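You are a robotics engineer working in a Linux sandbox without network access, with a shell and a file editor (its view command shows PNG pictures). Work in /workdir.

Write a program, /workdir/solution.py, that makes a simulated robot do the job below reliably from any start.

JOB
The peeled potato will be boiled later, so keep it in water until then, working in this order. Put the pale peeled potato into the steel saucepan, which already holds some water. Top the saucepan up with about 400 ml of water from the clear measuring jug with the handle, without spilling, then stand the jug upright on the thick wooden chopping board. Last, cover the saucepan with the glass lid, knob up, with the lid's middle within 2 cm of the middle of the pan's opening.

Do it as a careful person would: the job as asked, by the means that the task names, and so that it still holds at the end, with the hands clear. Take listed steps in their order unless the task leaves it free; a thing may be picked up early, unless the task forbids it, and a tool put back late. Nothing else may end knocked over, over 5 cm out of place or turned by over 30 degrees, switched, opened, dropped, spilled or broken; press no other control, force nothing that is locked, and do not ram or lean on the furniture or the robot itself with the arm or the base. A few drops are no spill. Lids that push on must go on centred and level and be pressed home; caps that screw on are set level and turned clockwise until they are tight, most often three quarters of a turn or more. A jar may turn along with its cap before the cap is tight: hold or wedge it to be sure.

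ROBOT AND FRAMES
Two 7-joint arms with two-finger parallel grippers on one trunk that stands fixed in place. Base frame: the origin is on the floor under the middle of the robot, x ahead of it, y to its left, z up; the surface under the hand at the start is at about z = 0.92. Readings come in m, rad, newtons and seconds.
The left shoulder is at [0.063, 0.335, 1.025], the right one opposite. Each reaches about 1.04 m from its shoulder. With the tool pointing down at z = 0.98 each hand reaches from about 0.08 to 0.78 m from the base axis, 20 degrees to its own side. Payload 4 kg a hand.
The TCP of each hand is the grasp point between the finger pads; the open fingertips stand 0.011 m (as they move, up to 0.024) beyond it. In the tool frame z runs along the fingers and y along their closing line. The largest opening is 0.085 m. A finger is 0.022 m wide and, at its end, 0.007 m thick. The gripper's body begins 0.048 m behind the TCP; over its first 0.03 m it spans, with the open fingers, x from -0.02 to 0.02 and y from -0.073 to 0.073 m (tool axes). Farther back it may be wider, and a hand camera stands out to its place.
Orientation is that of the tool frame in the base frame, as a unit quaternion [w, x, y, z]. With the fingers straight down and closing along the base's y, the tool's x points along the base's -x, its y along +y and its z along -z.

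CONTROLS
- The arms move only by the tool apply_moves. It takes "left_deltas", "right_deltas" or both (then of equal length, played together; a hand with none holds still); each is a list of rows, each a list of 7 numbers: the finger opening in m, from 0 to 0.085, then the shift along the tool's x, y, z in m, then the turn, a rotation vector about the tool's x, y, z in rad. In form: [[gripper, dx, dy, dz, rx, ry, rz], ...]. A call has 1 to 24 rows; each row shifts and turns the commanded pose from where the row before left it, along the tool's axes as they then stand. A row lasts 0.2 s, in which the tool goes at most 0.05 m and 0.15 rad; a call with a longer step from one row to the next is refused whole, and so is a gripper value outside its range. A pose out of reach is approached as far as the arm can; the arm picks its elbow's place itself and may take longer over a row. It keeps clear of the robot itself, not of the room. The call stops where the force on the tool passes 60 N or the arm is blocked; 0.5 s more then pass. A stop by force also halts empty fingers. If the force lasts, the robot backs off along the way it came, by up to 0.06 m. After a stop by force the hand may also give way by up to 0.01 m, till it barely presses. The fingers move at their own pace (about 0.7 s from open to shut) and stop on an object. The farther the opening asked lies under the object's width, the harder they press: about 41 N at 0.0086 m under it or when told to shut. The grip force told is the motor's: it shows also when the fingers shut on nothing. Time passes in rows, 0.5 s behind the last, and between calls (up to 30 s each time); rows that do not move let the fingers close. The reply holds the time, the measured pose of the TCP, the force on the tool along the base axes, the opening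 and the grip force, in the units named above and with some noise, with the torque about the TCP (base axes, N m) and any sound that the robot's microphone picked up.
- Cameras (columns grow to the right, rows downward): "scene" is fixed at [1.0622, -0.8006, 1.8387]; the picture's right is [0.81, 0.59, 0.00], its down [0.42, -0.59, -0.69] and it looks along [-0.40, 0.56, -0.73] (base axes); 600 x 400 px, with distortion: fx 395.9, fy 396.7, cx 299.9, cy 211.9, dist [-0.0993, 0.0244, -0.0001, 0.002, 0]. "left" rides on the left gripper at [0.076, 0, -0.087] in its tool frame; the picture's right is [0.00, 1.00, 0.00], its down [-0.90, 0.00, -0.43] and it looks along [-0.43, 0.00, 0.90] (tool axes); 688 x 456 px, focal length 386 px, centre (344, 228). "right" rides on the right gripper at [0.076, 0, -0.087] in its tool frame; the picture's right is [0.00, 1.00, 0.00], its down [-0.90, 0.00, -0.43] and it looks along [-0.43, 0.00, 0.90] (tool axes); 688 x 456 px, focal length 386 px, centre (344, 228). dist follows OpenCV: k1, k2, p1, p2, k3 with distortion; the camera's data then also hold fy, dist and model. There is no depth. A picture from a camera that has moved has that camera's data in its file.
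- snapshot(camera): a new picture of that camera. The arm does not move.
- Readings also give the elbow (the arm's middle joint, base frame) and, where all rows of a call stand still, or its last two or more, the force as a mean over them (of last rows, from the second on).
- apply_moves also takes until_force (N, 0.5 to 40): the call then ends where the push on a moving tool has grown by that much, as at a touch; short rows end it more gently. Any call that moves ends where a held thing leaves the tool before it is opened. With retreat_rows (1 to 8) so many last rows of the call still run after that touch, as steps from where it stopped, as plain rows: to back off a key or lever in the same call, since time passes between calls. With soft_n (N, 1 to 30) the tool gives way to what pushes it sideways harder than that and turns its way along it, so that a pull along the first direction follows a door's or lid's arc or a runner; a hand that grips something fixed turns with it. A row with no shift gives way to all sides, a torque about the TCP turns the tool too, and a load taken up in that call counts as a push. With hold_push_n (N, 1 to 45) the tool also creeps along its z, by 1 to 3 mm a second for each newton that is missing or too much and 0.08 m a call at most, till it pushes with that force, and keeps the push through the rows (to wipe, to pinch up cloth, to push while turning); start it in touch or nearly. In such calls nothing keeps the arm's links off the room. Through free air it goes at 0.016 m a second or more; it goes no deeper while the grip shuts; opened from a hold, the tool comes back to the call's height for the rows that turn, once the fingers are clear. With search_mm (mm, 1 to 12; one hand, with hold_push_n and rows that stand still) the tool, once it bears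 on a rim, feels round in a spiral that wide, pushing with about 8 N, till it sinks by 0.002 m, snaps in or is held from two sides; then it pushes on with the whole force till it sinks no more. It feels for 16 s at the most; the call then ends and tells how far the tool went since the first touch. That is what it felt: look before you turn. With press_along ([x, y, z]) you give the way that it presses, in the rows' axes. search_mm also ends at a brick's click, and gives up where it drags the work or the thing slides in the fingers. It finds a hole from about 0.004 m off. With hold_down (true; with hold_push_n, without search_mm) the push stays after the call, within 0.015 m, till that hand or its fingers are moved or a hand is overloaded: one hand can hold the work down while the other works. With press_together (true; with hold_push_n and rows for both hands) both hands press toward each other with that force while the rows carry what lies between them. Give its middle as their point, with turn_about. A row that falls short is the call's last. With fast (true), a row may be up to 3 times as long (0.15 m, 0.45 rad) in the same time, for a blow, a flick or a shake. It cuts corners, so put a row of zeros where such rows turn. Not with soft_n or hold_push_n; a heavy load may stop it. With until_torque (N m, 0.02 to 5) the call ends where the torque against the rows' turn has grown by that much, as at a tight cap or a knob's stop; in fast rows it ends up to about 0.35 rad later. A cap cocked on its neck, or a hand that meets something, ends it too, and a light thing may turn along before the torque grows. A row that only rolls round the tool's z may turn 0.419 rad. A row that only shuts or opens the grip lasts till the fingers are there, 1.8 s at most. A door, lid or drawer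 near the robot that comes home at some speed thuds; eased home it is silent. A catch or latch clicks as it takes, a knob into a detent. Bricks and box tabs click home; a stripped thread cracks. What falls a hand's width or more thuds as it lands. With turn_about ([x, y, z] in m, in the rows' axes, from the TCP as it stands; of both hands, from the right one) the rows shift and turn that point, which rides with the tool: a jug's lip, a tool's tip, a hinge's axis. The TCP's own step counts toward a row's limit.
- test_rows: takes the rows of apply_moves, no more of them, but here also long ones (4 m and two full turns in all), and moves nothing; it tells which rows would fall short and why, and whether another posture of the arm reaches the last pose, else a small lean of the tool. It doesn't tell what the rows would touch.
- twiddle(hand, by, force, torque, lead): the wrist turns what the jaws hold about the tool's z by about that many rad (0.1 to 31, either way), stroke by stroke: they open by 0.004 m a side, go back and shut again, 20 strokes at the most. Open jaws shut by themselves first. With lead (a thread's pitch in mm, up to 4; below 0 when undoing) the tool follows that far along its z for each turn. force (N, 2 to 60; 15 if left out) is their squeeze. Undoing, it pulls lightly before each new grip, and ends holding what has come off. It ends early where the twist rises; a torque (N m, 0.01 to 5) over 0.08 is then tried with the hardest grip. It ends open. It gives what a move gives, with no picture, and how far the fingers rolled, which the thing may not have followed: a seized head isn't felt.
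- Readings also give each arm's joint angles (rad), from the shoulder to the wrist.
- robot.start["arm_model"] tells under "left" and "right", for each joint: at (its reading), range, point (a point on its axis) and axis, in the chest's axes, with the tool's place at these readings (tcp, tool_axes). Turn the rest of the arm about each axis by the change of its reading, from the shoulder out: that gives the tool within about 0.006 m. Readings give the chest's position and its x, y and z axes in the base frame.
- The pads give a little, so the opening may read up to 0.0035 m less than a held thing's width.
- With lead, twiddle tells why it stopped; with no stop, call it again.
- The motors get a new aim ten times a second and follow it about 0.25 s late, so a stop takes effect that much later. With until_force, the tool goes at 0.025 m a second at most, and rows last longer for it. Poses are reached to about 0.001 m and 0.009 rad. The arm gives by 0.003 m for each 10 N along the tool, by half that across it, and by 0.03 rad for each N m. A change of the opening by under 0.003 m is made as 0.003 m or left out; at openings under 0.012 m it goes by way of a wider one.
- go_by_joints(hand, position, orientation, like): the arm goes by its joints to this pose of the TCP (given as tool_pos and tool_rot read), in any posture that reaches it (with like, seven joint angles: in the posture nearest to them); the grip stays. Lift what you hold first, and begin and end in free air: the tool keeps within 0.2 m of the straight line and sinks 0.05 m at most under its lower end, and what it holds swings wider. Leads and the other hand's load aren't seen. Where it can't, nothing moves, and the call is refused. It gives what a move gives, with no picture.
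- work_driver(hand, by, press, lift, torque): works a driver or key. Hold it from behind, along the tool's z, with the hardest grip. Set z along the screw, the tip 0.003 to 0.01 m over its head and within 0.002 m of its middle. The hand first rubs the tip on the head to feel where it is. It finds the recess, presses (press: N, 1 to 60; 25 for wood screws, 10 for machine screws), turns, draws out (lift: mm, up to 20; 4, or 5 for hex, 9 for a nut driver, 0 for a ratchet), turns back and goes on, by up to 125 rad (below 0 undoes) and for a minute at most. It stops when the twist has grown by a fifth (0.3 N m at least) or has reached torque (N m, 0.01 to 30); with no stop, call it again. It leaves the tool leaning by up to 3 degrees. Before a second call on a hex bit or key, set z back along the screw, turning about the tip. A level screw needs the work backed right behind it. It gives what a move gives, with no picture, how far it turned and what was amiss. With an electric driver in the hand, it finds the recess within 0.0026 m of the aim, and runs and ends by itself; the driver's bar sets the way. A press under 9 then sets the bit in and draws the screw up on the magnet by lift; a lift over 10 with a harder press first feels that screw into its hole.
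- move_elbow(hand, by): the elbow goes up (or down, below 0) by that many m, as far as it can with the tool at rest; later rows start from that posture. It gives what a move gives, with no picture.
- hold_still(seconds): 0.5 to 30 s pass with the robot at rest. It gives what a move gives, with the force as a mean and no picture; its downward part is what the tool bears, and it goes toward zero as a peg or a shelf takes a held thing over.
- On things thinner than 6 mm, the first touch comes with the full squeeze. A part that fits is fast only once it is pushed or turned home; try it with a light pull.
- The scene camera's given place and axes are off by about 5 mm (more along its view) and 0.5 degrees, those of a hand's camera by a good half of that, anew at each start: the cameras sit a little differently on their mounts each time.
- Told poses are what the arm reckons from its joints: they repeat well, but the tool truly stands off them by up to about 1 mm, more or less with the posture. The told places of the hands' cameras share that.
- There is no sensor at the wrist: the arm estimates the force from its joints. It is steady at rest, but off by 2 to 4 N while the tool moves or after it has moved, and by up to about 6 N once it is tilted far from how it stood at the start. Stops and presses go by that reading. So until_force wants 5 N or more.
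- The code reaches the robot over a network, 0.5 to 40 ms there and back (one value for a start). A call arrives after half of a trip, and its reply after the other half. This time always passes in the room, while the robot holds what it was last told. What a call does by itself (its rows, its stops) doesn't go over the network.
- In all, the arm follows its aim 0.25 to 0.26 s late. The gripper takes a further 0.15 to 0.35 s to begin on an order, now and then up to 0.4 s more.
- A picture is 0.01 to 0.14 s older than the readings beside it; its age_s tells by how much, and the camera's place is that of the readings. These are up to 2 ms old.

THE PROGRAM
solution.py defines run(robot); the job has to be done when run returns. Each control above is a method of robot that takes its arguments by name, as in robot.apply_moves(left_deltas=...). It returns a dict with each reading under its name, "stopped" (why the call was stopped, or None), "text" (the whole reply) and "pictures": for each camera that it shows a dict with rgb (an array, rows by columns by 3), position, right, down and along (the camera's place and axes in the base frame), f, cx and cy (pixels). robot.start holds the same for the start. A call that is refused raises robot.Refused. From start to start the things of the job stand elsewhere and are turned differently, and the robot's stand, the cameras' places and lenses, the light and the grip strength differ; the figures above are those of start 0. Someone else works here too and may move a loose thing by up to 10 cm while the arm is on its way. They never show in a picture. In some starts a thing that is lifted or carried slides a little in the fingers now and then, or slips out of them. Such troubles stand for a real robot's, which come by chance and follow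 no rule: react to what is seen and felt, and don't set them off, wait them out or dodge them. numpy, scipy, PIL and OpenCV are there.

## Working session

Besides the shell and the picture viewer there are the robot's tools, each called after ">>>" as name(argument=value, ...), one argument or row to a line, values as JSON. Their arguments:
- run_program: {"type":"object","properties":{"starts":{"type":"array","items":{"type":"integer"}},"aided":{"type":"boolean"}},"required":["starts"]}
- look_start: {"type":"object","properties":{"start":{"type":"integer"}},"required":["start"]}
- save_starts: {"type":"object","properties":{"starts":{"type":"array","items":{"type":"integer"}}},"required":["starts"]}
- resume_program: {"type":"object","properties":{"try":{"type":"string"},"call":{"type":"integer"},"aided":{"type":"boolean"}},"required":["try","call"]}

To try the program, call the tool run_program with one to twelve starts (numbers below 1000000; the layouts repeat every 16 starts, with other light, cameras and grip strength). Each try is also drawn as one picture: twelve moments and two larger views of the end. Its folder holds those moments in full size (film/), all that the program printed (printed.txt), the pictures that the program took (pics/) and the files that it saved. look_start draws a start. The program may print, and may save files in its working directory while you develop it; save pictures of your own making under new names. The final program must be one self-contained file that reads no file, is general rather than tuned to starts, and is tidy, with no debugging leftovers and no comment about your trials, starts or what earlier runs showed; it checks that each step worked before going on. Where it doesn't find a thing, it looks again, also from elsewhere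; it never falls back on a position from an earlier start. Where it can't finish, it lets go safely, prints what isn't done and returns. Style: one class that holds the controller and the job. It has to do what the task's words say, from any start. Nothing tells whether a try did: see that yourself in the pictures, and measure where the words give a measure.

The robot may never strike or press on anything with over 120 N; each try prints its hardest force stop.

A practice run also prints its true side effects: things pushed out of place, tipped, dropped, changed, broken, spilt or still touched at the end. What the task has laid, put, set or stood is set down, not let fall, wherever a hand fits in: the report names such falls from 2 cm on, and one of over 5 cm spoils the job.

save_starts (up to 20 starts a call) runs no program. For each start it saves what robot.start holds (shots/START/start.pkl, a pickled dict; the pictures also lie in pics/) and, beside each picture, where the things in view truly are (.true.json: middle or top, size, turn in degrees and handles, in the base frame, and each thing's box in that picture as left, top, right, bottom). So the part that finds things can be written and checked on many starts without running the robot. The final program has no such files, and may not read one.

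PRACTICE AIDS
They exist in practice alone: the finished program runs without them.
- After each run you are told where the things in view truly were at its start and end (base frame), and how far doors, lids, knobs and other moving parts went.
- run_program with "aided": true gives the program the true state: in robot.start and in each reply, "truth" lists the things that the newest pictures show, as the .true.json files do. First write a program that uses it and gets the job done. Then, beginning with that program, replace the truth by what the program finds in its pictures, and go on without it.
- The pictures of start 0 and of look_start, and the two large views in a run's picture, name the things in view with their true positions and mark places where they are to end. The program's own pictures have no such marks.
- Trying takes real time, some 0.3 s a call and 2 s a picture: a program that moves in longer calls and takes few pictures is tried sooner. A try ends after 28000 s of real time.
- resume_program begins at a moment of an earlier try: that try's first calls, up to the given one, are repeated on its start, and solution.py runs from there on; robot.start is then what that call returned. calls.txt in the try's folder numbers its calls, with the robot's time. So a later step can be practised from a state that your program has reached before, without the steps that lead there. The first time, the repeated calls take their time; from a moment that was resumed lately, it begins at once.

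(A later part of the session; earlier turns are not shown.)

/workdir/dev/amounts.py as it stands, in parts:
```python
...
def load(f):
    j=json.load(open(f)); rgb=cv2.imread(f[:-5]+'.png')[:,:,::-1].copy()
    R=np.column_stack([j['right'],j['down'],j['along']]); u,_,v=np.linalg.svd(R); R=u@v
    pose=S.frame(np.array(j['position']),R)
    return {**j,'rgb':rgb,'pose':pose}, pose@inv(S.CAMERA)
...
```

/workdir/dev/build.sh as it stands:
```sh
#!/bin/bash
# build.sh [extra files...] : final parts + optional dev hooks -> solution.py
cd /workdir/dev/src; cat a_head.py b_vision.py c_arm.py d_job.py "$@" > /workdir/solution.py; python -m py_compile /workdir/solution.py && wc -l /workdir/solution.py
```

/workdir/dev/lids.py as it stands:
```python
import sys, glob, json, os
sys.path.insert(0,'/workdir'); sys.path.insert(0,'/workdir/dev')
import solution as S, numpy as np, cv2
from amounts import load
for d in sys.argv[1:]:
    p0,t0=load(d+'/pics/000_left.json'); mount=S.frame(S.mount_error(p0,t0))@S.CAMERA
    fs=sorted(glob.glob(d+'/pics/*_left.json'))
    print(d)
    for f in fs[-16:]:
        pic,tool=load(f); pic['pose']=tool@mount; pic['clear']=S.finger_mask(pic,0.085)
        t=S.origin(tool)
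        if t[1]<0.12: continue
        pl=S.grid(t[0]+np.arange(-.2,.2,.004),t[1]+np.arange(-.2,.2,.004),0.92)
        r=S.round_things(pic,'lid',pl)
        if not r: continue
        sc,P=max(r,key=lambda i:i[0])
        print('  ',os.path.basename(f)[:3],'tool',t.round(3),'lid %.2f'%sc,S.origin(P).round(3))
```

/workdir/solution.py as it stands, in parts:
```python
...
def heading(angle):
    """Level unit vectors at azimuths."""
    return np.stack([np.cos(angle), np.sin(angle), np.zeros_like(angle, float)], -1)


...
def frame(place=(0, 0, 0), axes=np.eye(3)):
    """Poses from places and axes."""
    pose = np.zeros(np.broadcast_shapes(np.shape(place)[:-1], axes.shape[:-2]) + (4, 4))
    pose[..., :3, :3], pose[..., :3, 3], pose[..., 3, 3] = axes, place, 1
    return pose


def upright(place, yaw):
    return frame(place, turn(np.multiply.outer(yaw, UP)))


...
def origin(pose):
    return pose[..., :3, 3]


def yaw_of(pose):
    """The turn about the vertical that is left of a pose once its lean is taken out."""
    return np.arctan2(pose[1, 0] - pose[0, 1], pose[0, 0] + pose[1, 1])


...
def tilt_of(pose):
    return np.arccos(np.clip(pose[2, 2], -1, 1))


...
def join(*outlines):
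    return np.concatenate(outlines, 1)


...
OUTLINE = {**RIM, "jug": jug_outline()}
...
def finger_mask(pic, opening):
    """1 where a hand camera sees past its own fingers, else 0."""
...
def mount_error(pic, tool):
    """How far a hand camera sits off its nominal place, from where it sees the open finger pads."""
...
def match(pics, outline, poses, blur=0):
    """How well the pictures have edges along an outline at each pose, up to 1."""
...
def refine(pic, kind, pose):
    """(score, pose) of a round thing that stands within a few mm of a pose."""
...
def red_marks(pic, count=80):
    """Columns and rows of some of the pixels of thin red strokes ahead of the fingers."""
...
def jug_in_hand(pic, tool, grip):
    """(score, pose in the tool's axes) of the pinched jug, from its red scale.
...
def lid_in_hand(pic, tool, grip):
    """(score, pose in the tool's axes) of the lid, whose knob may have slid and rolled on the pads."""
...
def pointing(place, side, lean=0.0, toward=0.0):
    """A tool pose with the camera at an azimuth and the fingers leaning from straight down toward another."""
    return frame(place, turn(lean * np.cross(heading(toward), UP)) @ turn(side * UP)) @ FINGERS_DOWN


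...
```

View /workdir/runs/022_start1235/film.png

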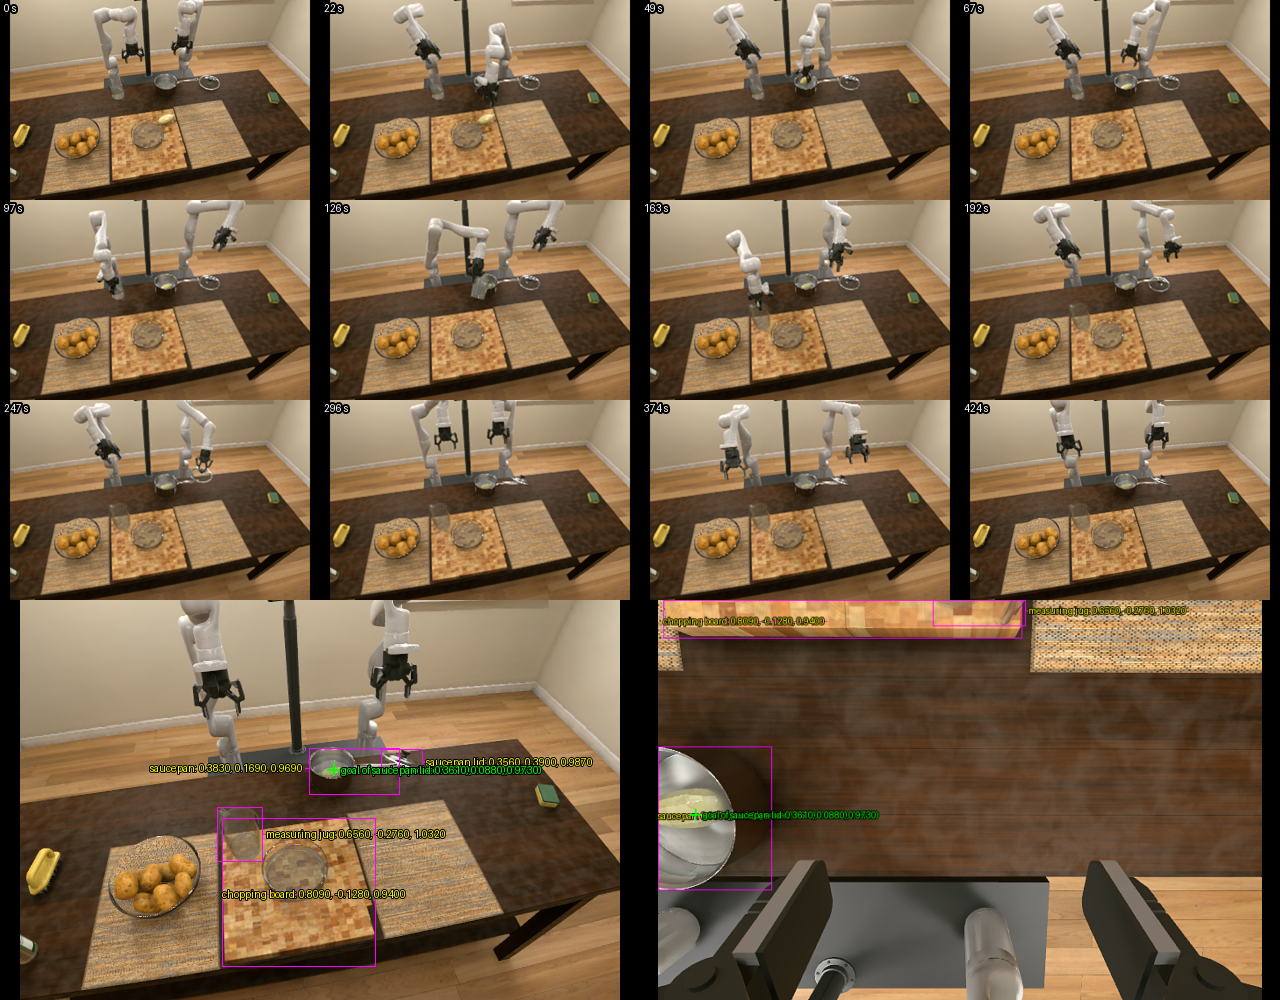

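```bash
cd /workdir; python dev/amounts.py 022 023; python dev/lids.py runs/022_start1235 | head -3;  python - <<'E'
import sys, glob, os
sys.path.insert(0,'/workdir'); sys.path.insert(0,'/workdir/dev')
import solution as S, numpy as np
from amounts import load
for f in sorted(glob.glob('runs/022_start1235/pics/*_[lr]*.json')):
    n=int(os.path.basename(f)[:3])
    if 108<n<200:
        pic,tool=load(f); print(os.path.basename(f),S.origin(tool).round(3),'yaw %.0f'%np.degrees(S.yaw_of(tool@S.FINGERS_DOWN)))
E
sed -n 95,175p runs/022_start1235/calls.txt | tr '\n' ';'
```

```text
022_start1232  046:table 573  055:table 577  109:board 131  max tool tilt 64 mount [-0.5  2.6 -2.2]
022_start1233  046:table 477  055:table 473  111:board 19  max tool tilt 73 mount [-2.8 -0.8 -0.1]
022_start1234  046:table 554  055:table 554  109:board 108  max tool tilt 66 mount [-1.3  1.8  1.1]
022_start1235  050:table 568  058:table 568  113:board 119  max tool tilt 65 mount [-3.1  0.8  8.1]
022_start1236  048:table 545  056:table 540  091:table 545  099:table 540  152:board 104  max tool tilt 67 mount [-0.4  0.1  1.9]
022_start1237  047:table 549  056:table 549  110:board 96  max tool tilt 66 mount [-1.  -1.8  1.5]
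022_start1238  046:table 549  055:table 545  109:board 96  max tool tilt 70 mount [-0.7  1.7 -5.3]
022_start1239  046:table 481  056:table 477  112:board 19  max tool tilt 72 mount [-2.3 -3.1  6.3]
022_start1240  047:table 464  056:table 464  111:board 19  max tool tilt 73 mount [-1.9 -0.5  0.4]
022_start1241  044:table 1030  048:table 485  054:table 1035  057:table 490  111:board 54  max tool tilt 72 mount [ 1.9 -1.7 -6. ]
022_start1242  046:table 563  055:table 563  110:board 131  max tool tilt 65 mount [1.1 1.8 2.4]
022_start1243  046:table 485  055:table 485  111:board 54  max tool tilt 74 mount [-1.5  0.1  2.8]
023_start50044  046:table 468  055:table 473  109:board 23  max tool tilt 73 mount [-3.4 -1.1 -0.2]
023_start50045  047:table 485  056:table 485  113:board 46  max tool tilt 72 mount [ 1.7  0.2 -2.7]
023_start50046  047:table 559  053:table 1110  056:table 559  108:board 119  max tool tilt 66 mount [ 4.3  0.8 -1.7]
023_start50047  043:table 1110  047:table 545  056:table 545  109:board 100  max tool tilt 67 mount [-2.6  1.  -2.1]
023_start50048  046:table 498  055:table 498  109:board 46  max tool tilt 70 mount [-4.7  2.6  5.4]
023_start50049  046:table 512  055:table 517  113:board 58  max tool tilt 69 mount [-2.5 -0.4  3.9]
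023_start50050  046:table 573  055:table 573  109:board 154  max tool tilt 65 mount [-2.6  3.8  4.3]
023_start50051  050:table 559  058:table 554  092:table 554  100:table 549  133:table 554  142:table 554  192:board 123  max tool tilt 66 mount [ 1.3 -1.4 -3.4]
023_start50052  048:table 498  056:table 498  112:board 54  max tool tilt 70 mount [0.7 1.6 7.4]
023_start50053  047:table 568  053:table 1090  056:table 568  109:board 135  114:table 1045  max tool tilt 65 mount [-3.7 -0.   5.8]
023_start50054  042:table 1035  046:table 494  055:table 494  108:board 38  max tool tilt 71 mount [ 2.3 -1.2 -3.4]
023_start50055  048:table 559  058:table 559  113:board 119  max tool tilt 65 mount [ 0.8 -0.1 -0.8]
runs/022_start1235
   226 tool [0.41  0.271 1.316] lid 0.25 [0.37  0.072 0.92 ]
   229 tool [0.564 0.361 1.305] lid 0.15 [0.625 0.499 0.92 ]
113_right.json [ 0.637 -0.271  1.268] yaw 6
115_left.json [0.326 0.456 1.149] yaw 25
117_left.json [0.339 0.106 1.229] yaw -40
119_left.json [0.326 0.456 1.148] yaw 25
122_left.json [0.332 0.458 1.087] yaw 25
124_left.json [0.346 0.464 1.015] yaw 25
130_left.json [0.327 0.456 1.148] yaw 25
132_left.json [0.325 0.371 1.15 ] yaw 8
134_left.json [0.341 0.107 1.23 ] yaw -39
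136_left.json [0.325 0.371 1.149] yaw 8
138_left.json [0.332 0.383 1.089] yaw -22
141_left.json [0.347 0.378 1.014] yaw -22
144_left.json [0.354 0.375 0.98 ] yaw -22
149_left.json [0.354 0.375 1.111] yaw -22
152_left.json [0.365 0.088 1.133] yaw -69
154_right.json [ 0.382 -0.259  1.269] yaw -27
179_left.json [0.306 0.367 1.145] yaw 8
181_left.json [0.547 0.18  1.304] yaw 0
182_right.json [ 0.545 -0.18   1.304] yaw 0
184_left.json [0.411 0.27  1.317] yaw -0
185_right.json [ 0.41  -0.272  1.316] yaw 0
187_left.json [0.564 0.361 1.306] yaw 0
188_right.json [ 0.563 -0.36   1.305] yaw 0
190_left.json [0.39  0.5   1.316] yaw 0
191_right.json [ 0.39  -0.5    1.315] yaw 0
195_left.json [0.335 0.17  1.315] yaw -0
196_right.json [ 0.335 -0.17   1.313] yaw 0
95 177.5 s snapshot;96 180.7 s apply_moves;97 180.7 s snapshot;98 182.3 s apply_moves;99 182.4 s snapshot;100 184.0 s apply_moves;101 184.1 s snapshot;102 186.7 s apply_moves;103 187.4 s apply_moves;104 189.8 s apply_moves;105 192.1 s apply_moves;106 192.1 s snapshot;107 194.0 s apply_moves;108 194.0 s snapshot;109 196.7 s apply_moves;110 196.7 s snapshot;111 199.3 s apply_moves;112 199.4 s snapshot;113 201.7 s apply_moves;114 201.7 s snapshot;115 203.3 s apply_moves;116 203.4 s snapshot;117 204.2 s apply_moves;118 207.0 s apply_moves;119 207.0 s snapshot;120 209.2 s apply_moves;121 213.7 s apply_moves;122 218.2 s apply_moves;123 218.3 s snapshot;124 222.3 s apply_moves;125 226.3 s apply_moves;126 226.3 s snapshot;127 227.8 s apply_moves;128 227.8 s snapshot;129 231.3 s apply_moves;130 234.6 s apply_moves;131 238.8 s apply_moves;132 242.9 s apply_moves;133 247.4 s apply_moves;134 249.7 s apply_moves;135 250.4 s apply_moves;136 254.8 s apply_moves;137 259.3 s apply_moves;138 261.8 s apply_moves;139 262.5 s apply_moves;140 264.6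 s apply_moves;141 265.4 s apply_moves;142 266.7 s apply_moves;143 268.9 s apply_moves;144 270.0 s apply_moves;145 271.5 s apply_moves;146 272.3 s apply_moves;147 274.7 s apply_moves;148 276.9 s apply_moves;149 276.9 s snapshot;150 279.8 s apply_moves;151 279.8 s snapshot;152 279.9 s snapshot;153 281.8 s apply_moves;154 281.9 s snapshot;155 281.9 s snapshot;156 285.5 s apply_moves;157 285.5 s snapshot;158 285.6 s snapshot;159 290.1 s apply_moves;160 290.2 s snapshot;161 290.2 s snapshot;162 295.8 s apply_moves;163 298.3 s go_by_joints;164 298.3 s snapshot;165 298.4 s snapshot;166 302.3 s apply_moves;167 304.1 s apply_moves;168 306.2 s apply_moves;169 306.2 s snapshot;170 309.1 s apply_moves;171 309.2 s snapshot;172 309.2 s snapshot;173 311.2 s apply_moves;174 311.2 s snapshot;175 311.3 s snapshot;
```

```bash
cd /workdir; cat > dev/show.py <<'E'
import sys,glob
from PIL import Image, ImageDraw
d,cols,scale=sys.argv[1],int(sys.argv[2]),float(sys.argv[3])
fs=[glob.glob(f'/workdir/runs/{d}/pics/{int(n):03d}_*.png')[0] for n in sys.argv[4:]]
W,H=int(688*scale),int(456*scale)
im=Image.new('RGB',(W*cols,H*((len(fs)+cols-1)//cols)))
for i,f in enumerate(fs):
    a=Image.open(f).convert('RGB').resize((W,H),Image.LANCZOS); ImageDraw.Draw(a).text((4,4),f[14:],fill='red'); im.paste(a,(i%cols*W,i//cols*H))
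im.save('/tmp/v/m.png')
E
python dev/show.py 022_start1235 3 0.95 119 136 144 149 152 154 179 184 190
```

```text
(no output)
```

View /tmp/v/m.png

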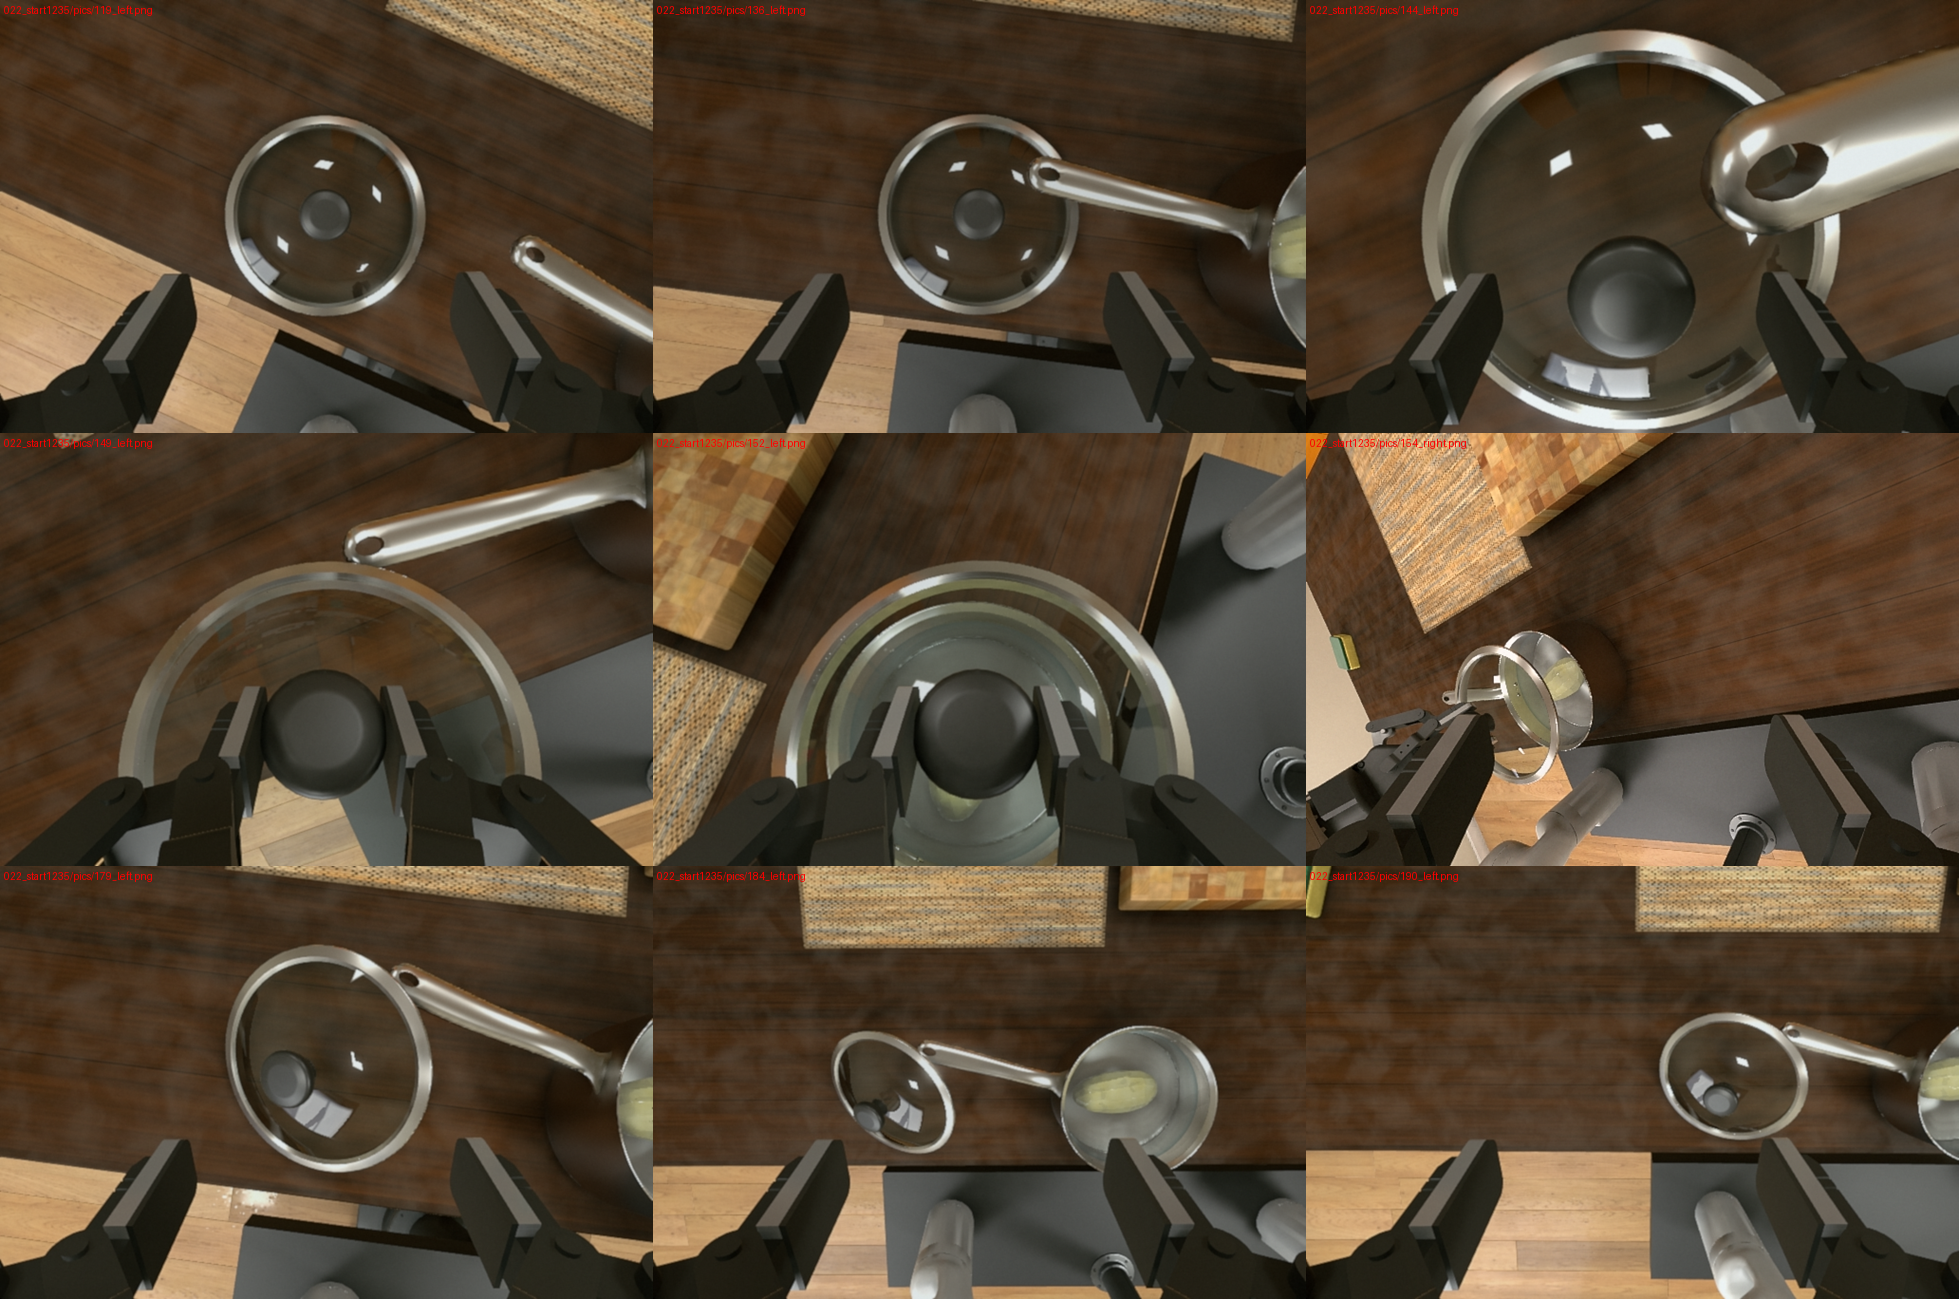

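```bash
cd /workdir; python - <<'E'
import sys, glob, os
sys.path.insert(0,'/workdir'); sys.path.insert(0,'/workdir/dev')
import solution as S, numpy as np
from numpy.linalg import inv
from amounts import load
from scipy.spatial.transform import Rotation
d='runs/022_start1235'
p0,t0=load(d+'/pics/000_left.json'); mount=S.frame(S.mount_error(p0,t0))@S.CAMERA
print(S.origin(mount)-S.origin(S.CAMERA))
pic,tool=load(d+'/pics/144_left.json'); pic['pose']=tool@mount; pic['clear']=S.finger_mask(pic,0.085)
sc,lid=S.refine(pic,'lid',S.upright([0.356,0.374,0.92],0.0)); print(sc,S.origin(lid))
grasp=inv(tool)@lid
for n in (149,152):
    pic,tool=load(d+f'/pics/{n}_left.json'); pic['pose']=tool@mount; pic['clear']=S.finger_mask(pic,0.036)
    sc,g=S.lid_in_hand(pic,tool,grasp); D=g@inv(grasp)
    print(n,sc,S.origin(D).round(4),np.degrees(Rotation.from_matrix(D[:3,:3]).as_rotvec()).round(1),S.origin(tool@g).round(3),np.degrees(S.tilt_of(tool@g)), 'nominal',S.match([pic],S.OUTLINE['lid'],tool@grasp))
E
dev/build.sh e_dev.py
```

```text
[-0.00110106  0.00086127  0.00022324]
0.6137327836295386 [0.35639525 0.37343734 0.92      ]
149 0.379742166755072 [-0.0148 -0.0002  0.0154] [  1.8 -22.1  -0. ] [0.326 0.388 1.036] 21.914352615639626 nominal 0.08643505471795304
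152 0.348851240390638 [-0.0163 -0.0018  0.017 ] [  2.3 -21.6   0. ] [0.368 0.084 1.049] 4.470462065188466 nominal 0.07567848324766216
1075 /workdir/solution.py
```

>>> run_program(
  starts=[1235,50051],
  aided=true,
)

```text
start 1235: the program ran to its end; ended at 220 s after 121 calls; force stops 0; side effects: none; picture: runs/024_start1235/film.png
truly, at the start (base frame, m): peeled potato middle [0.69, 0.019, 0.982], turned -71.0 degrees; saucepan middle [0.371, 0.171, 0.969], turned 84.0 degrees; measuring jug middle [0.368, -0.288, 0.992], turned 26.0 degrees; chopping board middle [0.809, -0.128, 0.94], turned -90.0 degrees; saucepan lid middle [0.354, 0.469, 0.949], turned -93.0 degrees
truly, at the end (base frame, m): saucepan middle [0.371, 0.171, 0.969], turned 84.0 degrees; measuring jug middle [0.655, -0.28, 1.032], turned -142.0 degrees; chopping board middle [0.809, -0.128, 0.94], turned -90.0 degrees; saucepan lid middle [0.363, 0.088, 1.035], turned -157.0 degrees
water 568; water 127; Done.

start 50051: the program ran to its end; ended at 214 s after 121 calls; force stops 0; side effects: none; picture: runs/024_start50051/film.png
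truly, at the start (base frame, m): peeled potato middle [0.69, 0.019, 0.982], turned -71.0 degrees; saucepan middle [0.371, 0.171, 0.969], turned 84.0 degrees; measuring jug middle [0.368, -0.288, 0.992], turned 26.0 degrees; chopping board middle [0.809, -0.128, 0.94], turned -90.0 degrees; saucepan lid middle [0.354, 0.469, 0.949], turned -93.0 degrees
truly, at the end (base frame, m): saucepan middle [0.371, 0.171, 0.969], turned 84.0 degrees; measuring jug middle [0.658, -0.286, 1.032], turned -122.0 degrees; chopping board middle [0.809, -0.128, 0.94], turned -90.0 degrees; saucepan lid middle [0.363, 0.088, 1.035], turned -156.0 degrees
water 559; water 119; Done.
```

```bash
cd /workdir; dev/build.sh; cmp solution.py dev/final_v1.py; grep -n -A60 "STEP cover" runs/024_start1235/log.txt | cut -c1-260
```

```text
1005 /workdir/solution.py
90: 171.3 STEP cover the saucepan real 579
91- 174.0    move left [0.326, 0.455, 1.148] miss 0.0008 0.003 room 0.83/0.11 q [-0.44, -0.38, 0.0, 1.91, -0.01, 1.16, 0.02] w 0.0853 
92- 174.0    move right [0.382, -0.259, 1.269] miss 0.0003 0.004 room 0.38/0.34 q [-0.21, -0.18, 0.05, 1.46, -0.52, 1.61, -0.3] w 0.0849 
93- 174.0 p036 spot lid 0.14 score 0.80/0.15 [0.3539, 0.4683, 0.92] yaw 0.0 tilt 0.0 | true [0.354, 0.469] foot 0.92 yaw -93.0 tilt 0
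94- 177.1    move left [0.339, 0.106, 1.229] miss 0.0009 0.006 room 0.65/0.61 q [-0.02, -0.22, -0.48, 1.52, -0.2, 1.38, 0.22] w 0.0853 
95- 177.1    move right [0.382, -0.259, 1.27] miss 0.0003 0.010 room 0.38/0.38 q [-0.21, -0.17, 0.04, 1.44, -0.51, 1.62, -0.31] w 0.0849 
96- 177.1 p037 spot saucepan 0.14 score 0.95/0.23 [0.3626, 0.0876, 0.92] yaw 82.0 tilt 0.0 | true [0.3623, 0.0885] foot 0.92 yaw 84.0 tilt 0
97- 180.2    move left [0.327, 0.456, 1.149] miss 0.0013 0.007 room 0.83/0.61 q [-0.44, -0.37, 0.02, 1.91, -0.01, 1.16, 0.03] w 0.0853 
98- 180.2    move right [0.382, -0.259, 1.269] miss 0.0002 0.003 room 0.39/0.38 q [-0.21, -0.18, 0.05, 1.45, -0.52, 1.61, -0.3] w 0.0849 
99- 180.2 p038 spot lid 0.14 score 0.80/0.16 [0.3537, 0.4682, 0.92] yaw 0.0 tilt 0.0 | true [0.354, 0.469] foot 0.92 yaw -93.0 tilt 0
100- 181.9    move left [0.331, 0.458, 1.088] miss 0.0005 0.006 room 0.79/0.79 q [-0.43, -0.18, 0.01, 1.9, 0.0, 1.21, 0.01] w 0.0853 
101- 181.9 p039 spot lid 0.12 score 0.85/0.14 [0.3538, 0.4688, 0.92] yaw 0.0 tilt 0.0 | true [0.354, 0.469] foot 0.92 yaw -93.0 tilt 0
102- 183.6    move left [0.345, 0.464, 1.014] miss 0.0003 0.008 room 1.05/0.79 q [-0.43, -0.08, 0.02, 2.07, -0.0, 0.95, 0.02] w 0.0853 
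103- 183.6 p040 spot lid 0.12 score 0.86/0.13 [0.3541, 0.4685, 0.92] yaw 0.0 tilt 0.0 | true [0.354, 0.469] foot 0.92 yaw -93.0 tilt 0
104- 187.0    move left [0.351, 0.468, 0.98] miss 0.0006 0.009 room 1.18/1.05 q [-0.43, -0.03, 0.02, 2.14, -0.01, 0.81, 0.03] w 0.0853 
105- 187.0 p041 spot lid 0.12 score 0.74/0.14 [0.3542, 0.4684, 0.92] yaw 0.0 tilt 0.0 | true [0.354, 0.469] foot 0.92 yaw -93.0 tilt 0
106- 193.3    move left [0.351, 0.468, 1.039] miss 0.0007 0.003 room 0.97/0.97 q [-0.42, -0.1, 0.03, 2.0, -0.0, 1.03, 0.03] w 0.0403 
107- 193.3 p042 grip lid True score 0.77 slide [0.1, -0.1, 1.1] rot [0.1, -0.4, -0.0] [0.3536, 0.469, 0.978] yaw -0.3 tilt 0.0 | true [0.353, 0.469] foot 0.979 yaw -93.0 tilt 0 w 0.0403
108- 202.5    move left [0.36, 0.089, 1.111] miss 0.0006 0.002 room 0.75/0.68 q [0.08, 0.04, -0.61, 1.64, 0.02, 1.25, 0.0] w 0.0403 
109- 202.5 p043 grip lid True score 0.72 slide [0.3, 0.0, 1.1] rot [0.2, -0.5, -0.0] [0.3625, 0.0869, 1.0498] yaw -64.2 tilt 0.1 | true [0.363, 0.087] foot 1.05 yaw -157.0 tilt 0 w 0.0403
110- 204.0    move left [0.36, 0.089, 1.111] miss 0.0004 0.005 room 0.75/0.75 q [0.08, 0.04, -0.61, 1.64, 0.02, 1.25, 0.0] w 0.0403 
111- 204.0 p044 spot saucepan 0.12 score 0.65/0.41 [0.3648, 0.0908, 0.92] yaw -82.0 tilt 0.0 | true [0.3623, 0.0885] foot 0.92 yaw 84.0 tilt 0
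112- 210.5    move left [0.36, 0.089, 1.067] miss 0.0197 0.004 room 0.96/0.75 q [0.09, 0.06, -0.61, 1.77, 0.03, 1.11, -0.01] w 0.0403 
113- 213.8    move left [0.347, 0.101, 1.148] miss 0.0003 0.002 room 0.63/0.63 q [0.06, -0.02, -0.58, 1.57, -0.02, 1.37, 0.05] w 0.0704 
114- 216.5    move left [0.338, 0.108, 1.234] miss 0.0010 0.007 room 0.63/0.63 q [0.02, -0.22, -0.43, 1.52, -0.2, 1.39, 0.22] w 0.0853 
115- 216.5    move right [0.382, -0.259, 1.269] miss 0.0001 0.003 room 0.39/0.39 q [-0.21, -0.18, 0.05, 1.45, -0.52, 1.61, -0.3] w 0.0849 
116- 216.5 p045 spot lid 0.14 score 0.65/0.13 [0.3621, 0.0878, 1.006] yaw -64.1 tilt 0.0 | true [0.363, 0.088] foot 1.006 yaw -157.0 tilt 0
117- 216.5 RECOVER None
118- 219.8    move left [0.411, 0.27, 1.316] miss 0.0010 0.005 room 0.13/0.13 q [-0.11, 0.03, -0.35, 0.97, 0.08, 1.87, -0.2] w 0.0853 
119- 219.8    move right [0.41, -0.27, 1.316] miss 0.0002 0.003 room 0.13/0.13 q [-0.0, 0.03, -0.23, 0.98, 0.07, 1.87, -0.19] w 0.0849 
```

```bash
cd /workdir; python - <<'E'
import sys, glob, os
sys.path.insert(0,'/workdir'); sys.path.insert(0,'/workdir/dev')
import solution as S, numpy as np
from amounts import load
for f in sorted(glob.glob('runs/023_start50051/pics/*_[lr]*.json')):
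    n=int(os.path.basename(f)[:3])
    if 55<n:
        pic,tool=load(f); print(os.path.basename(f)[:-5],S.origin(tool).round(3),'yaw %.0f tilt %.0f'%(np.degrees(S.yaw_of(tool@S.FINGERS_DOWN)),np.degrees(S.tilt_of(tool@S.FINGERS_DOWN))))
E
```

```text
056_left [0.338 0.107 1.229] yaw -39 tilt 26
058_right [ 0.324 -0.297  1.229] yaw 8 tilt 26
061_right [ 0.417 -0.31   1.153] yaw -104 tilt 4
063_right [ 0.415 -0.31   1.108] yaw -105 tilt 4
067_right [ 0.411 -0.308  1.033] yaw -104 tilt 4
070_right [ 0.411 -0.308  1.059] yaw -104 tilt 4
076_left [0.383 0.435 1.269] yaw 27 tilt 33
077_right [ 0.421 -0.088  1.156] yaw 168 tilt 5
092_right [ 0.324 -0.299  1.229] yaw 8 tilt 25
094_left [0.544 0.179 1.305] yaw -0 tilt 38
095_right [ 0.546 -0.179  1.304] yaw -0 tilt 39
098_left [0.338 0.109 1.23 ] yaw -40 tilt 25
100_right [ 0.325 -0.297  1.229] yaw 8 tilt 25
102_right [ 0.418 -0.312  1.153] yaw -106 tilt 4
105_right [ 0.416 -0.312  1.108] yaw -107 tilt 4
108_right [ 0.411 -0.312  1.034] yaw -107 tilt 4
112_right [ 0.411 -0.311  1.059] yaw -107 tilt 4
117_left [0.382 0.435 1.269] yaw 27 tilt 33
118_right [ 0.419 -0.088  1.159] yaw 167 tilt 4
133_right [ 0.3   -0.303  1.224] yaw 8 tilt 30
135_left [0.544 0.18  1.307] yaw -0 tilt 38
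136_right [ 0.546 -0.179  1.305] yaw -0 tilt 39
138_left [0.318 0.126 1.225] yaw -40 tilt 30
142_right [ 0.328 -0.297  1.228] yaw 8 tilt 26
144_right [ 0.419 -0.313  1.153] yaw -107 tilt 4
146_right [ 0.416 -0.315  1.108] yaw -109 tilt 4
149_right [ 0.411 -0.313  1.033] yaw -109 tilt 4
153_right [ 0.412 -0.313  1.059] yaw -109 tilt 4
158_left [0.383 0.435 1.27 ] yaw 27 tilt 32
159_right [ 0.356 -0.097  1.159] yaw 149 tilt 5
161_left [0.383 0.435 1.27 ] yaw 27 tilt 32
162_right [ 0.457 -0.034  1.124] yaw -167 tilt 35
165_right [ 0.453 -0.021  1.129] yaw -163 tilt 46
167_right [ 0.448 -0.018  1.132] yaw -165 tilt 52
169_right [ 0.441 -0.013  1.135] yaw -165 tilt 58
171_right [ 0.432 -0.007  1.141] yaw -165 tilt 66
177_right [ 0.357 -0.097  1.153] yaw 148 tilt 4
179_left [0.55  0.214 1.263] yaw 36 tilt 49
182_left [0.55  0.214 1.264] yaw 36 tilt 49
183_right [ 0.623 -0.235  1.102] yaw 52 tilt 4
192_right [ 0.635 -0.274  1.268] yaw 6 tilt 26
194_left [0.324 0.453 1.149] yaw 24 tilt 25
197_left [0.338 0.107 1.228] yaw -40 tilt 25
199_left [0.326 0.457 1.149] yaw 25 tilt 26
201_left [0.332 0.458 1.088] yaw 25 tilt 12
203_left [0.346 0.465 1.015] yaw 24 tilt 12
208_left [0.326 0.457 1.148] yaw 24 tilt 26
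210_left [0.384 0.389 1.149] yaw 10 tilt 25
213_left [0.337 0.108 1.229] yaw -40 tilt 26
215_left [0.384 0.39  1.148] yaw 9 tilt 25
217_left [0.395 0.377 1.088] yaw 40 tilt 12
219_left [0.406 0.389 1.015] yaw 39 tilt 12
222_left [0.412 0.393 0.981] yaw 39 tilt 12
227_left [0.412 0.394 1.11 ] yaw 40 tilt 12
230_left [0.358 0.087 1.113] yaw -10 tilt 15
232_right [ 0.383 -0.259  1.269] yaw -27 tilt 33
241_left [0.341 0.108 1.236] yaw -39 tilt 25
```

View /workdir/runs/023_start50051/film.png

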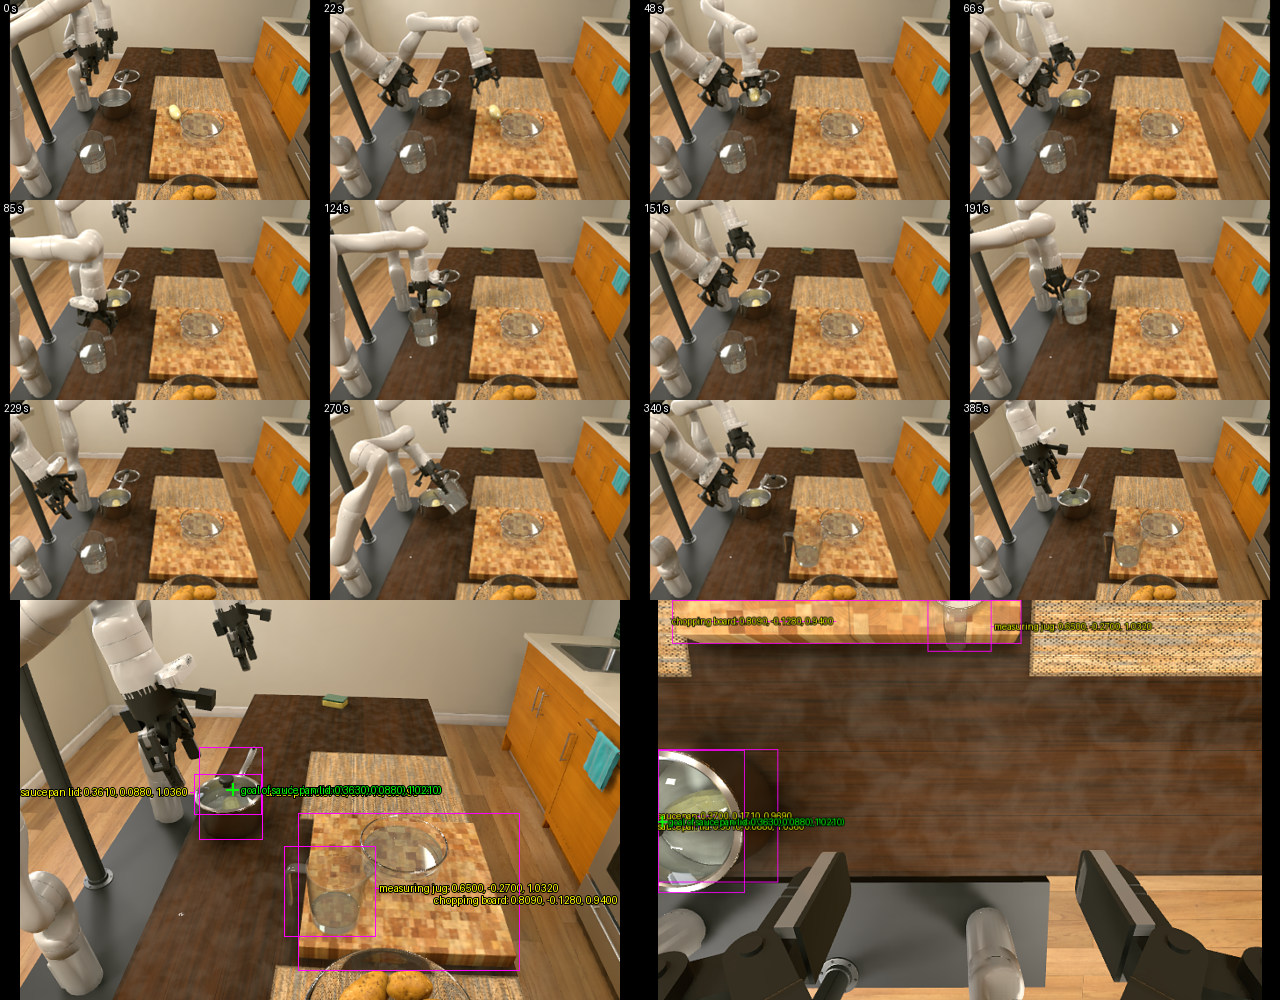

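```bash
cd /workdir; cat > dev/slides.py <<'E'
import sys, glob, os
sys.path.insert(0,'/workdir'); sys.path.insert(0,'/workdir/dev')
import solution as S, numpy as np, cv2
from numpy.linalg import inv
from amounts import load
from multiprocessing import Pool
from scipy.spatial.transform import Rotation
a=np.radians(-40); G=inv(S.pointing(0.0558*S.heading(a)+0.114*S.UP,a-np.pi/2,np.radians(4),a+np.pi))
def one(d):
    cv2.setNumThreads(1)
    p0,t0=load(d+'/pics/000_right.json'); mount=S.frame(S.mount_error(p0,t0))@S.CAMERA
    out=[]
    for f in sorted(glob.glob(d+'/pics/*_right.json'))[1:]:
        pic,tool=load(f); pic['pose']=tool@mount
        if S.origin(tool)[2]>1.21 or S.red_marks(pic).shape[1]<5: continue
        sc,g=S.jug_in_hand(pic,tool,G)
        if sc>0.27: out.append(f"{int(os.path.basename(f)[:3])}:{1000*(S.origin(g)-S.origin(G))[2]:.0f}")
    return os.path.basename(d)+' '+' '.join(out)
if __name__=='__main__':
    ds=[d for p in sys.argv[1:] for d in sorted(glob.glob(f'/workdir/runs/{p}_start*'))]
    with Pool(2) as P:
        for r in P.imap(one,ds): print(r,flush=True)
E
time python dev/slides.py 019 021 022 023
```

```text
019_start208 89:63 93:2 96:3 103:0 106:3 109:-0 111:2 113:1 116:3 122:2 128:1
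019_start209 59:70 61:63 65:3 68:5 76:51 105:62 107:60 110:-3 114:2 119:2 124:2 127:0 129:1 137:2 143:-0
019_start210 57:73 59:59 63:2 67:4 74:2 78:3 80:2 83:2 85:2 88:3 94:3 100:2
019_start211 61:57 65:2 68:1 75:3 78:0 81:2 83:1 85:1 88:0 94:2 101:2
019_start212 61:60 65:2 68:0 75:37 104:54 107:3 111:3 117:4 121:1 123:3 125:4 128:4 130:3 136:7 143:5
019_start213 57:72 60:65 64:-0 67:2 72:0 76:1 78:0 81:1 83:-0 86:1 92:-1 98:-1
019_start214 57:67 60:70 64:-1 67:-1 72:-2 76:-2 78:-1 81:7 86:6 92:-4 98:-0
019_start215 61:61 65:2 68:1 75:5 81:4 83:4 86:4 88:5 90:3 97:7 104:5
019_start216 62:63 66:-0 70:2 75:18 80:20 83:17 85:17 88:17 90:19 97:22 104:19
019_start217 57:71 60:68 64:2 67:2 74:22 100:68 102:65 105:1 109:10 116:20 121:19 123:21 128:21 130:20 136:19 142:19
019_start218 60:64 64:3 67:2 75:2 79:4 81:2 84:3 86:3 88:1 95:1 101:-0
019_start219 59:63 63:2 67:3 74:1 78:4 80:3 83:2 85:3 88:4 94:3 100:3
021_start220 57:67 60:68 64:-4 67:1 72:2 76:4 81:4 83:4 86:4 92:2 98:3
021_start221 58:69 60:65 64:2 68:-0 75:6 79:6 81:5 84:6 86:6 88:5 95:7 102:12
021_start222 58:73 60:66 64:4 68:1 74:2 77:1 80:0 82:1 85:2 87:2 94:3 100:1
021_start223 58:73 61:60 65:-1 68:5 73:4 77:5 79:5 82:6 84:7 87:5 93:8 99:6
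021_start224 58:71 61:69 65:1 68:3 75:-0 79:1 81:-1 84:2 86:-0 88:1 95:-1 101:1
021_start225 59:70 61:55 65:5 68:3 76:3 80:3 82:4 85:2 87:2 89:4 96:2 102:1
021_start226 57:71 59:61 63:-0 67:0 74:-1 78:-1 80:-1 83:-1 85:1 88:0 94:1 100:1
021_start227 63:54 67:-1 70:2 77:2 80:2 83:1 85:3 87:-1 90:1 96:1 103:-1
021_start228 60:73 62:63 66:6 70:1 77:4 80:19 83:16 85:16 87:17 90:18 96:33 103:38
021_start229 57:65 60:63 64:0 67:0 72:3 76:3 78:-0 81:2 83:1 86:0 92:1 98:2
021_start230 57:72 60:64 64:1 67:1 72:-1 76:-1 78:2 81:0 83:2 85:-1 92:0 99:0
021_start231 58:71 60:54 64:-0 67:-0 74:2 78:1 80:0 83:0 85:1 88:0 94:2 100:0
022_start1232 57:74 60:62 64:4 67:0 74:4 78:4 80:2 83:2 85:0 87:-1 94:3 100:1
022_start1233 59:66 61:65 65:-0 68:2 76:2 80:2 82:2 85:2 87:1 89:4 96:1 102:3
022_start1234 57:75 59:63 63:1 67:2 74:1 78:-0 80:1 83:-0 85:2 88:2 94:2 100:2
022_start1235 63:51 67:4 70:1 77:2 80:2 83:1 85:0 87:-1 90:3 96:1 103:2
022_start1236 61:60 65:-2 68:29 76:31 104:62 107:-0 111:-0 117:-0 121:3 123:1 125:3 128:4 130:2 136:4 143:6
022_start1237 61:64 65:-0 68:-2 73:2 77:0 79:-0 82:-0 84:0 87:1 93:1 99:3
022_start1238 57:71 60:64 64:3 67:-2 72:-1 76:-0 78:1 81:4 83:7 86:4 92:-3 98:-2
022_start1239 61:64 65:1 68:2 75:6 80:5 83:4 85:6 88:5 90:6 97:5 103:5
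022_start1240 58:70 60:64 64:0 68:1 73:8 78:8 81:7 83:5 86:9 88:7 95:13 102:18
022_start1241 59:70 62:56 66:0 69:0 76:6 79:4 82:4 84:4 87:6 89:6 96:7 102:12
022_start1242 58:68 60:62 64:1 67:0 75:11 79:11 81:12 84:12 86:10 88:10 95:12 101:16
022_start1243 57:77 59:59 63:1 67:0 74:6 79:10 81:13 84:14 86:13 88:13 95:16 101:13
023_start50044 60:63 64:0 67:-0 72:1 76:0 78:2 81:2 83:2 86:4 92:7 98:5
023_start50045 58:71 60:65 64:-0 68:0 75:2 80:1 82:-1 85:-2 87:0 90:1 96:-1 103:0
023_start50046 58:70 60:60 64:2 68:-1 73:1 77:4 79:2 82:0 84:4 87:2 93:2 99:2
023_start50047 58:66 61:61 65:-0 68:1 73:1 77:-0 79:1 82:1 84:-0 86:2 93:2 99:1
023_start50048 57:67 60:60 64:-1 67:1 74:1 78:-1 80:1 83:1 85:-2 87:1 94:1 100:0
023_start50049 59:78 61:64 65:3 68:1 76:3 80:2 82:1 85:3 87:5 89:2 96:9 103:11
023_start50050 57:69 59:50 63:1 67:1 74:7 78:5 80:10 83:11 85:10 87:12 94:15 100:20
023_start50051 63:51 67:0 70:1 77:24 105:64 108:-1 112:3 118:28 146:51 149:2 153:3 159:3 162:4 165:3 167:2 169:2 171:2 177:3 183:8
023_start50052 59:72 61:63 65:3 68:2 75:2 79:2 81:0 86:2 95:-1 102:1
023_start50053 58:67 61:61 65:-0 68:2 73:2 77:-1 79:2 82:1 84:1 87:-0 93:3 99:2
023_start50054 57:68 60:69 64:-0 67:-0 72:2 76:-0 78:1 81:2 83:1 86:1 92:-0 98:1
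023_start50055 60:71 63:59 67:6 70:0 77:1 80:2 83:2 85:-2 87:-1 90:1 96:3 103:9
real	1m50.812s
user	3m26.301s
sys	0m10.033s
```

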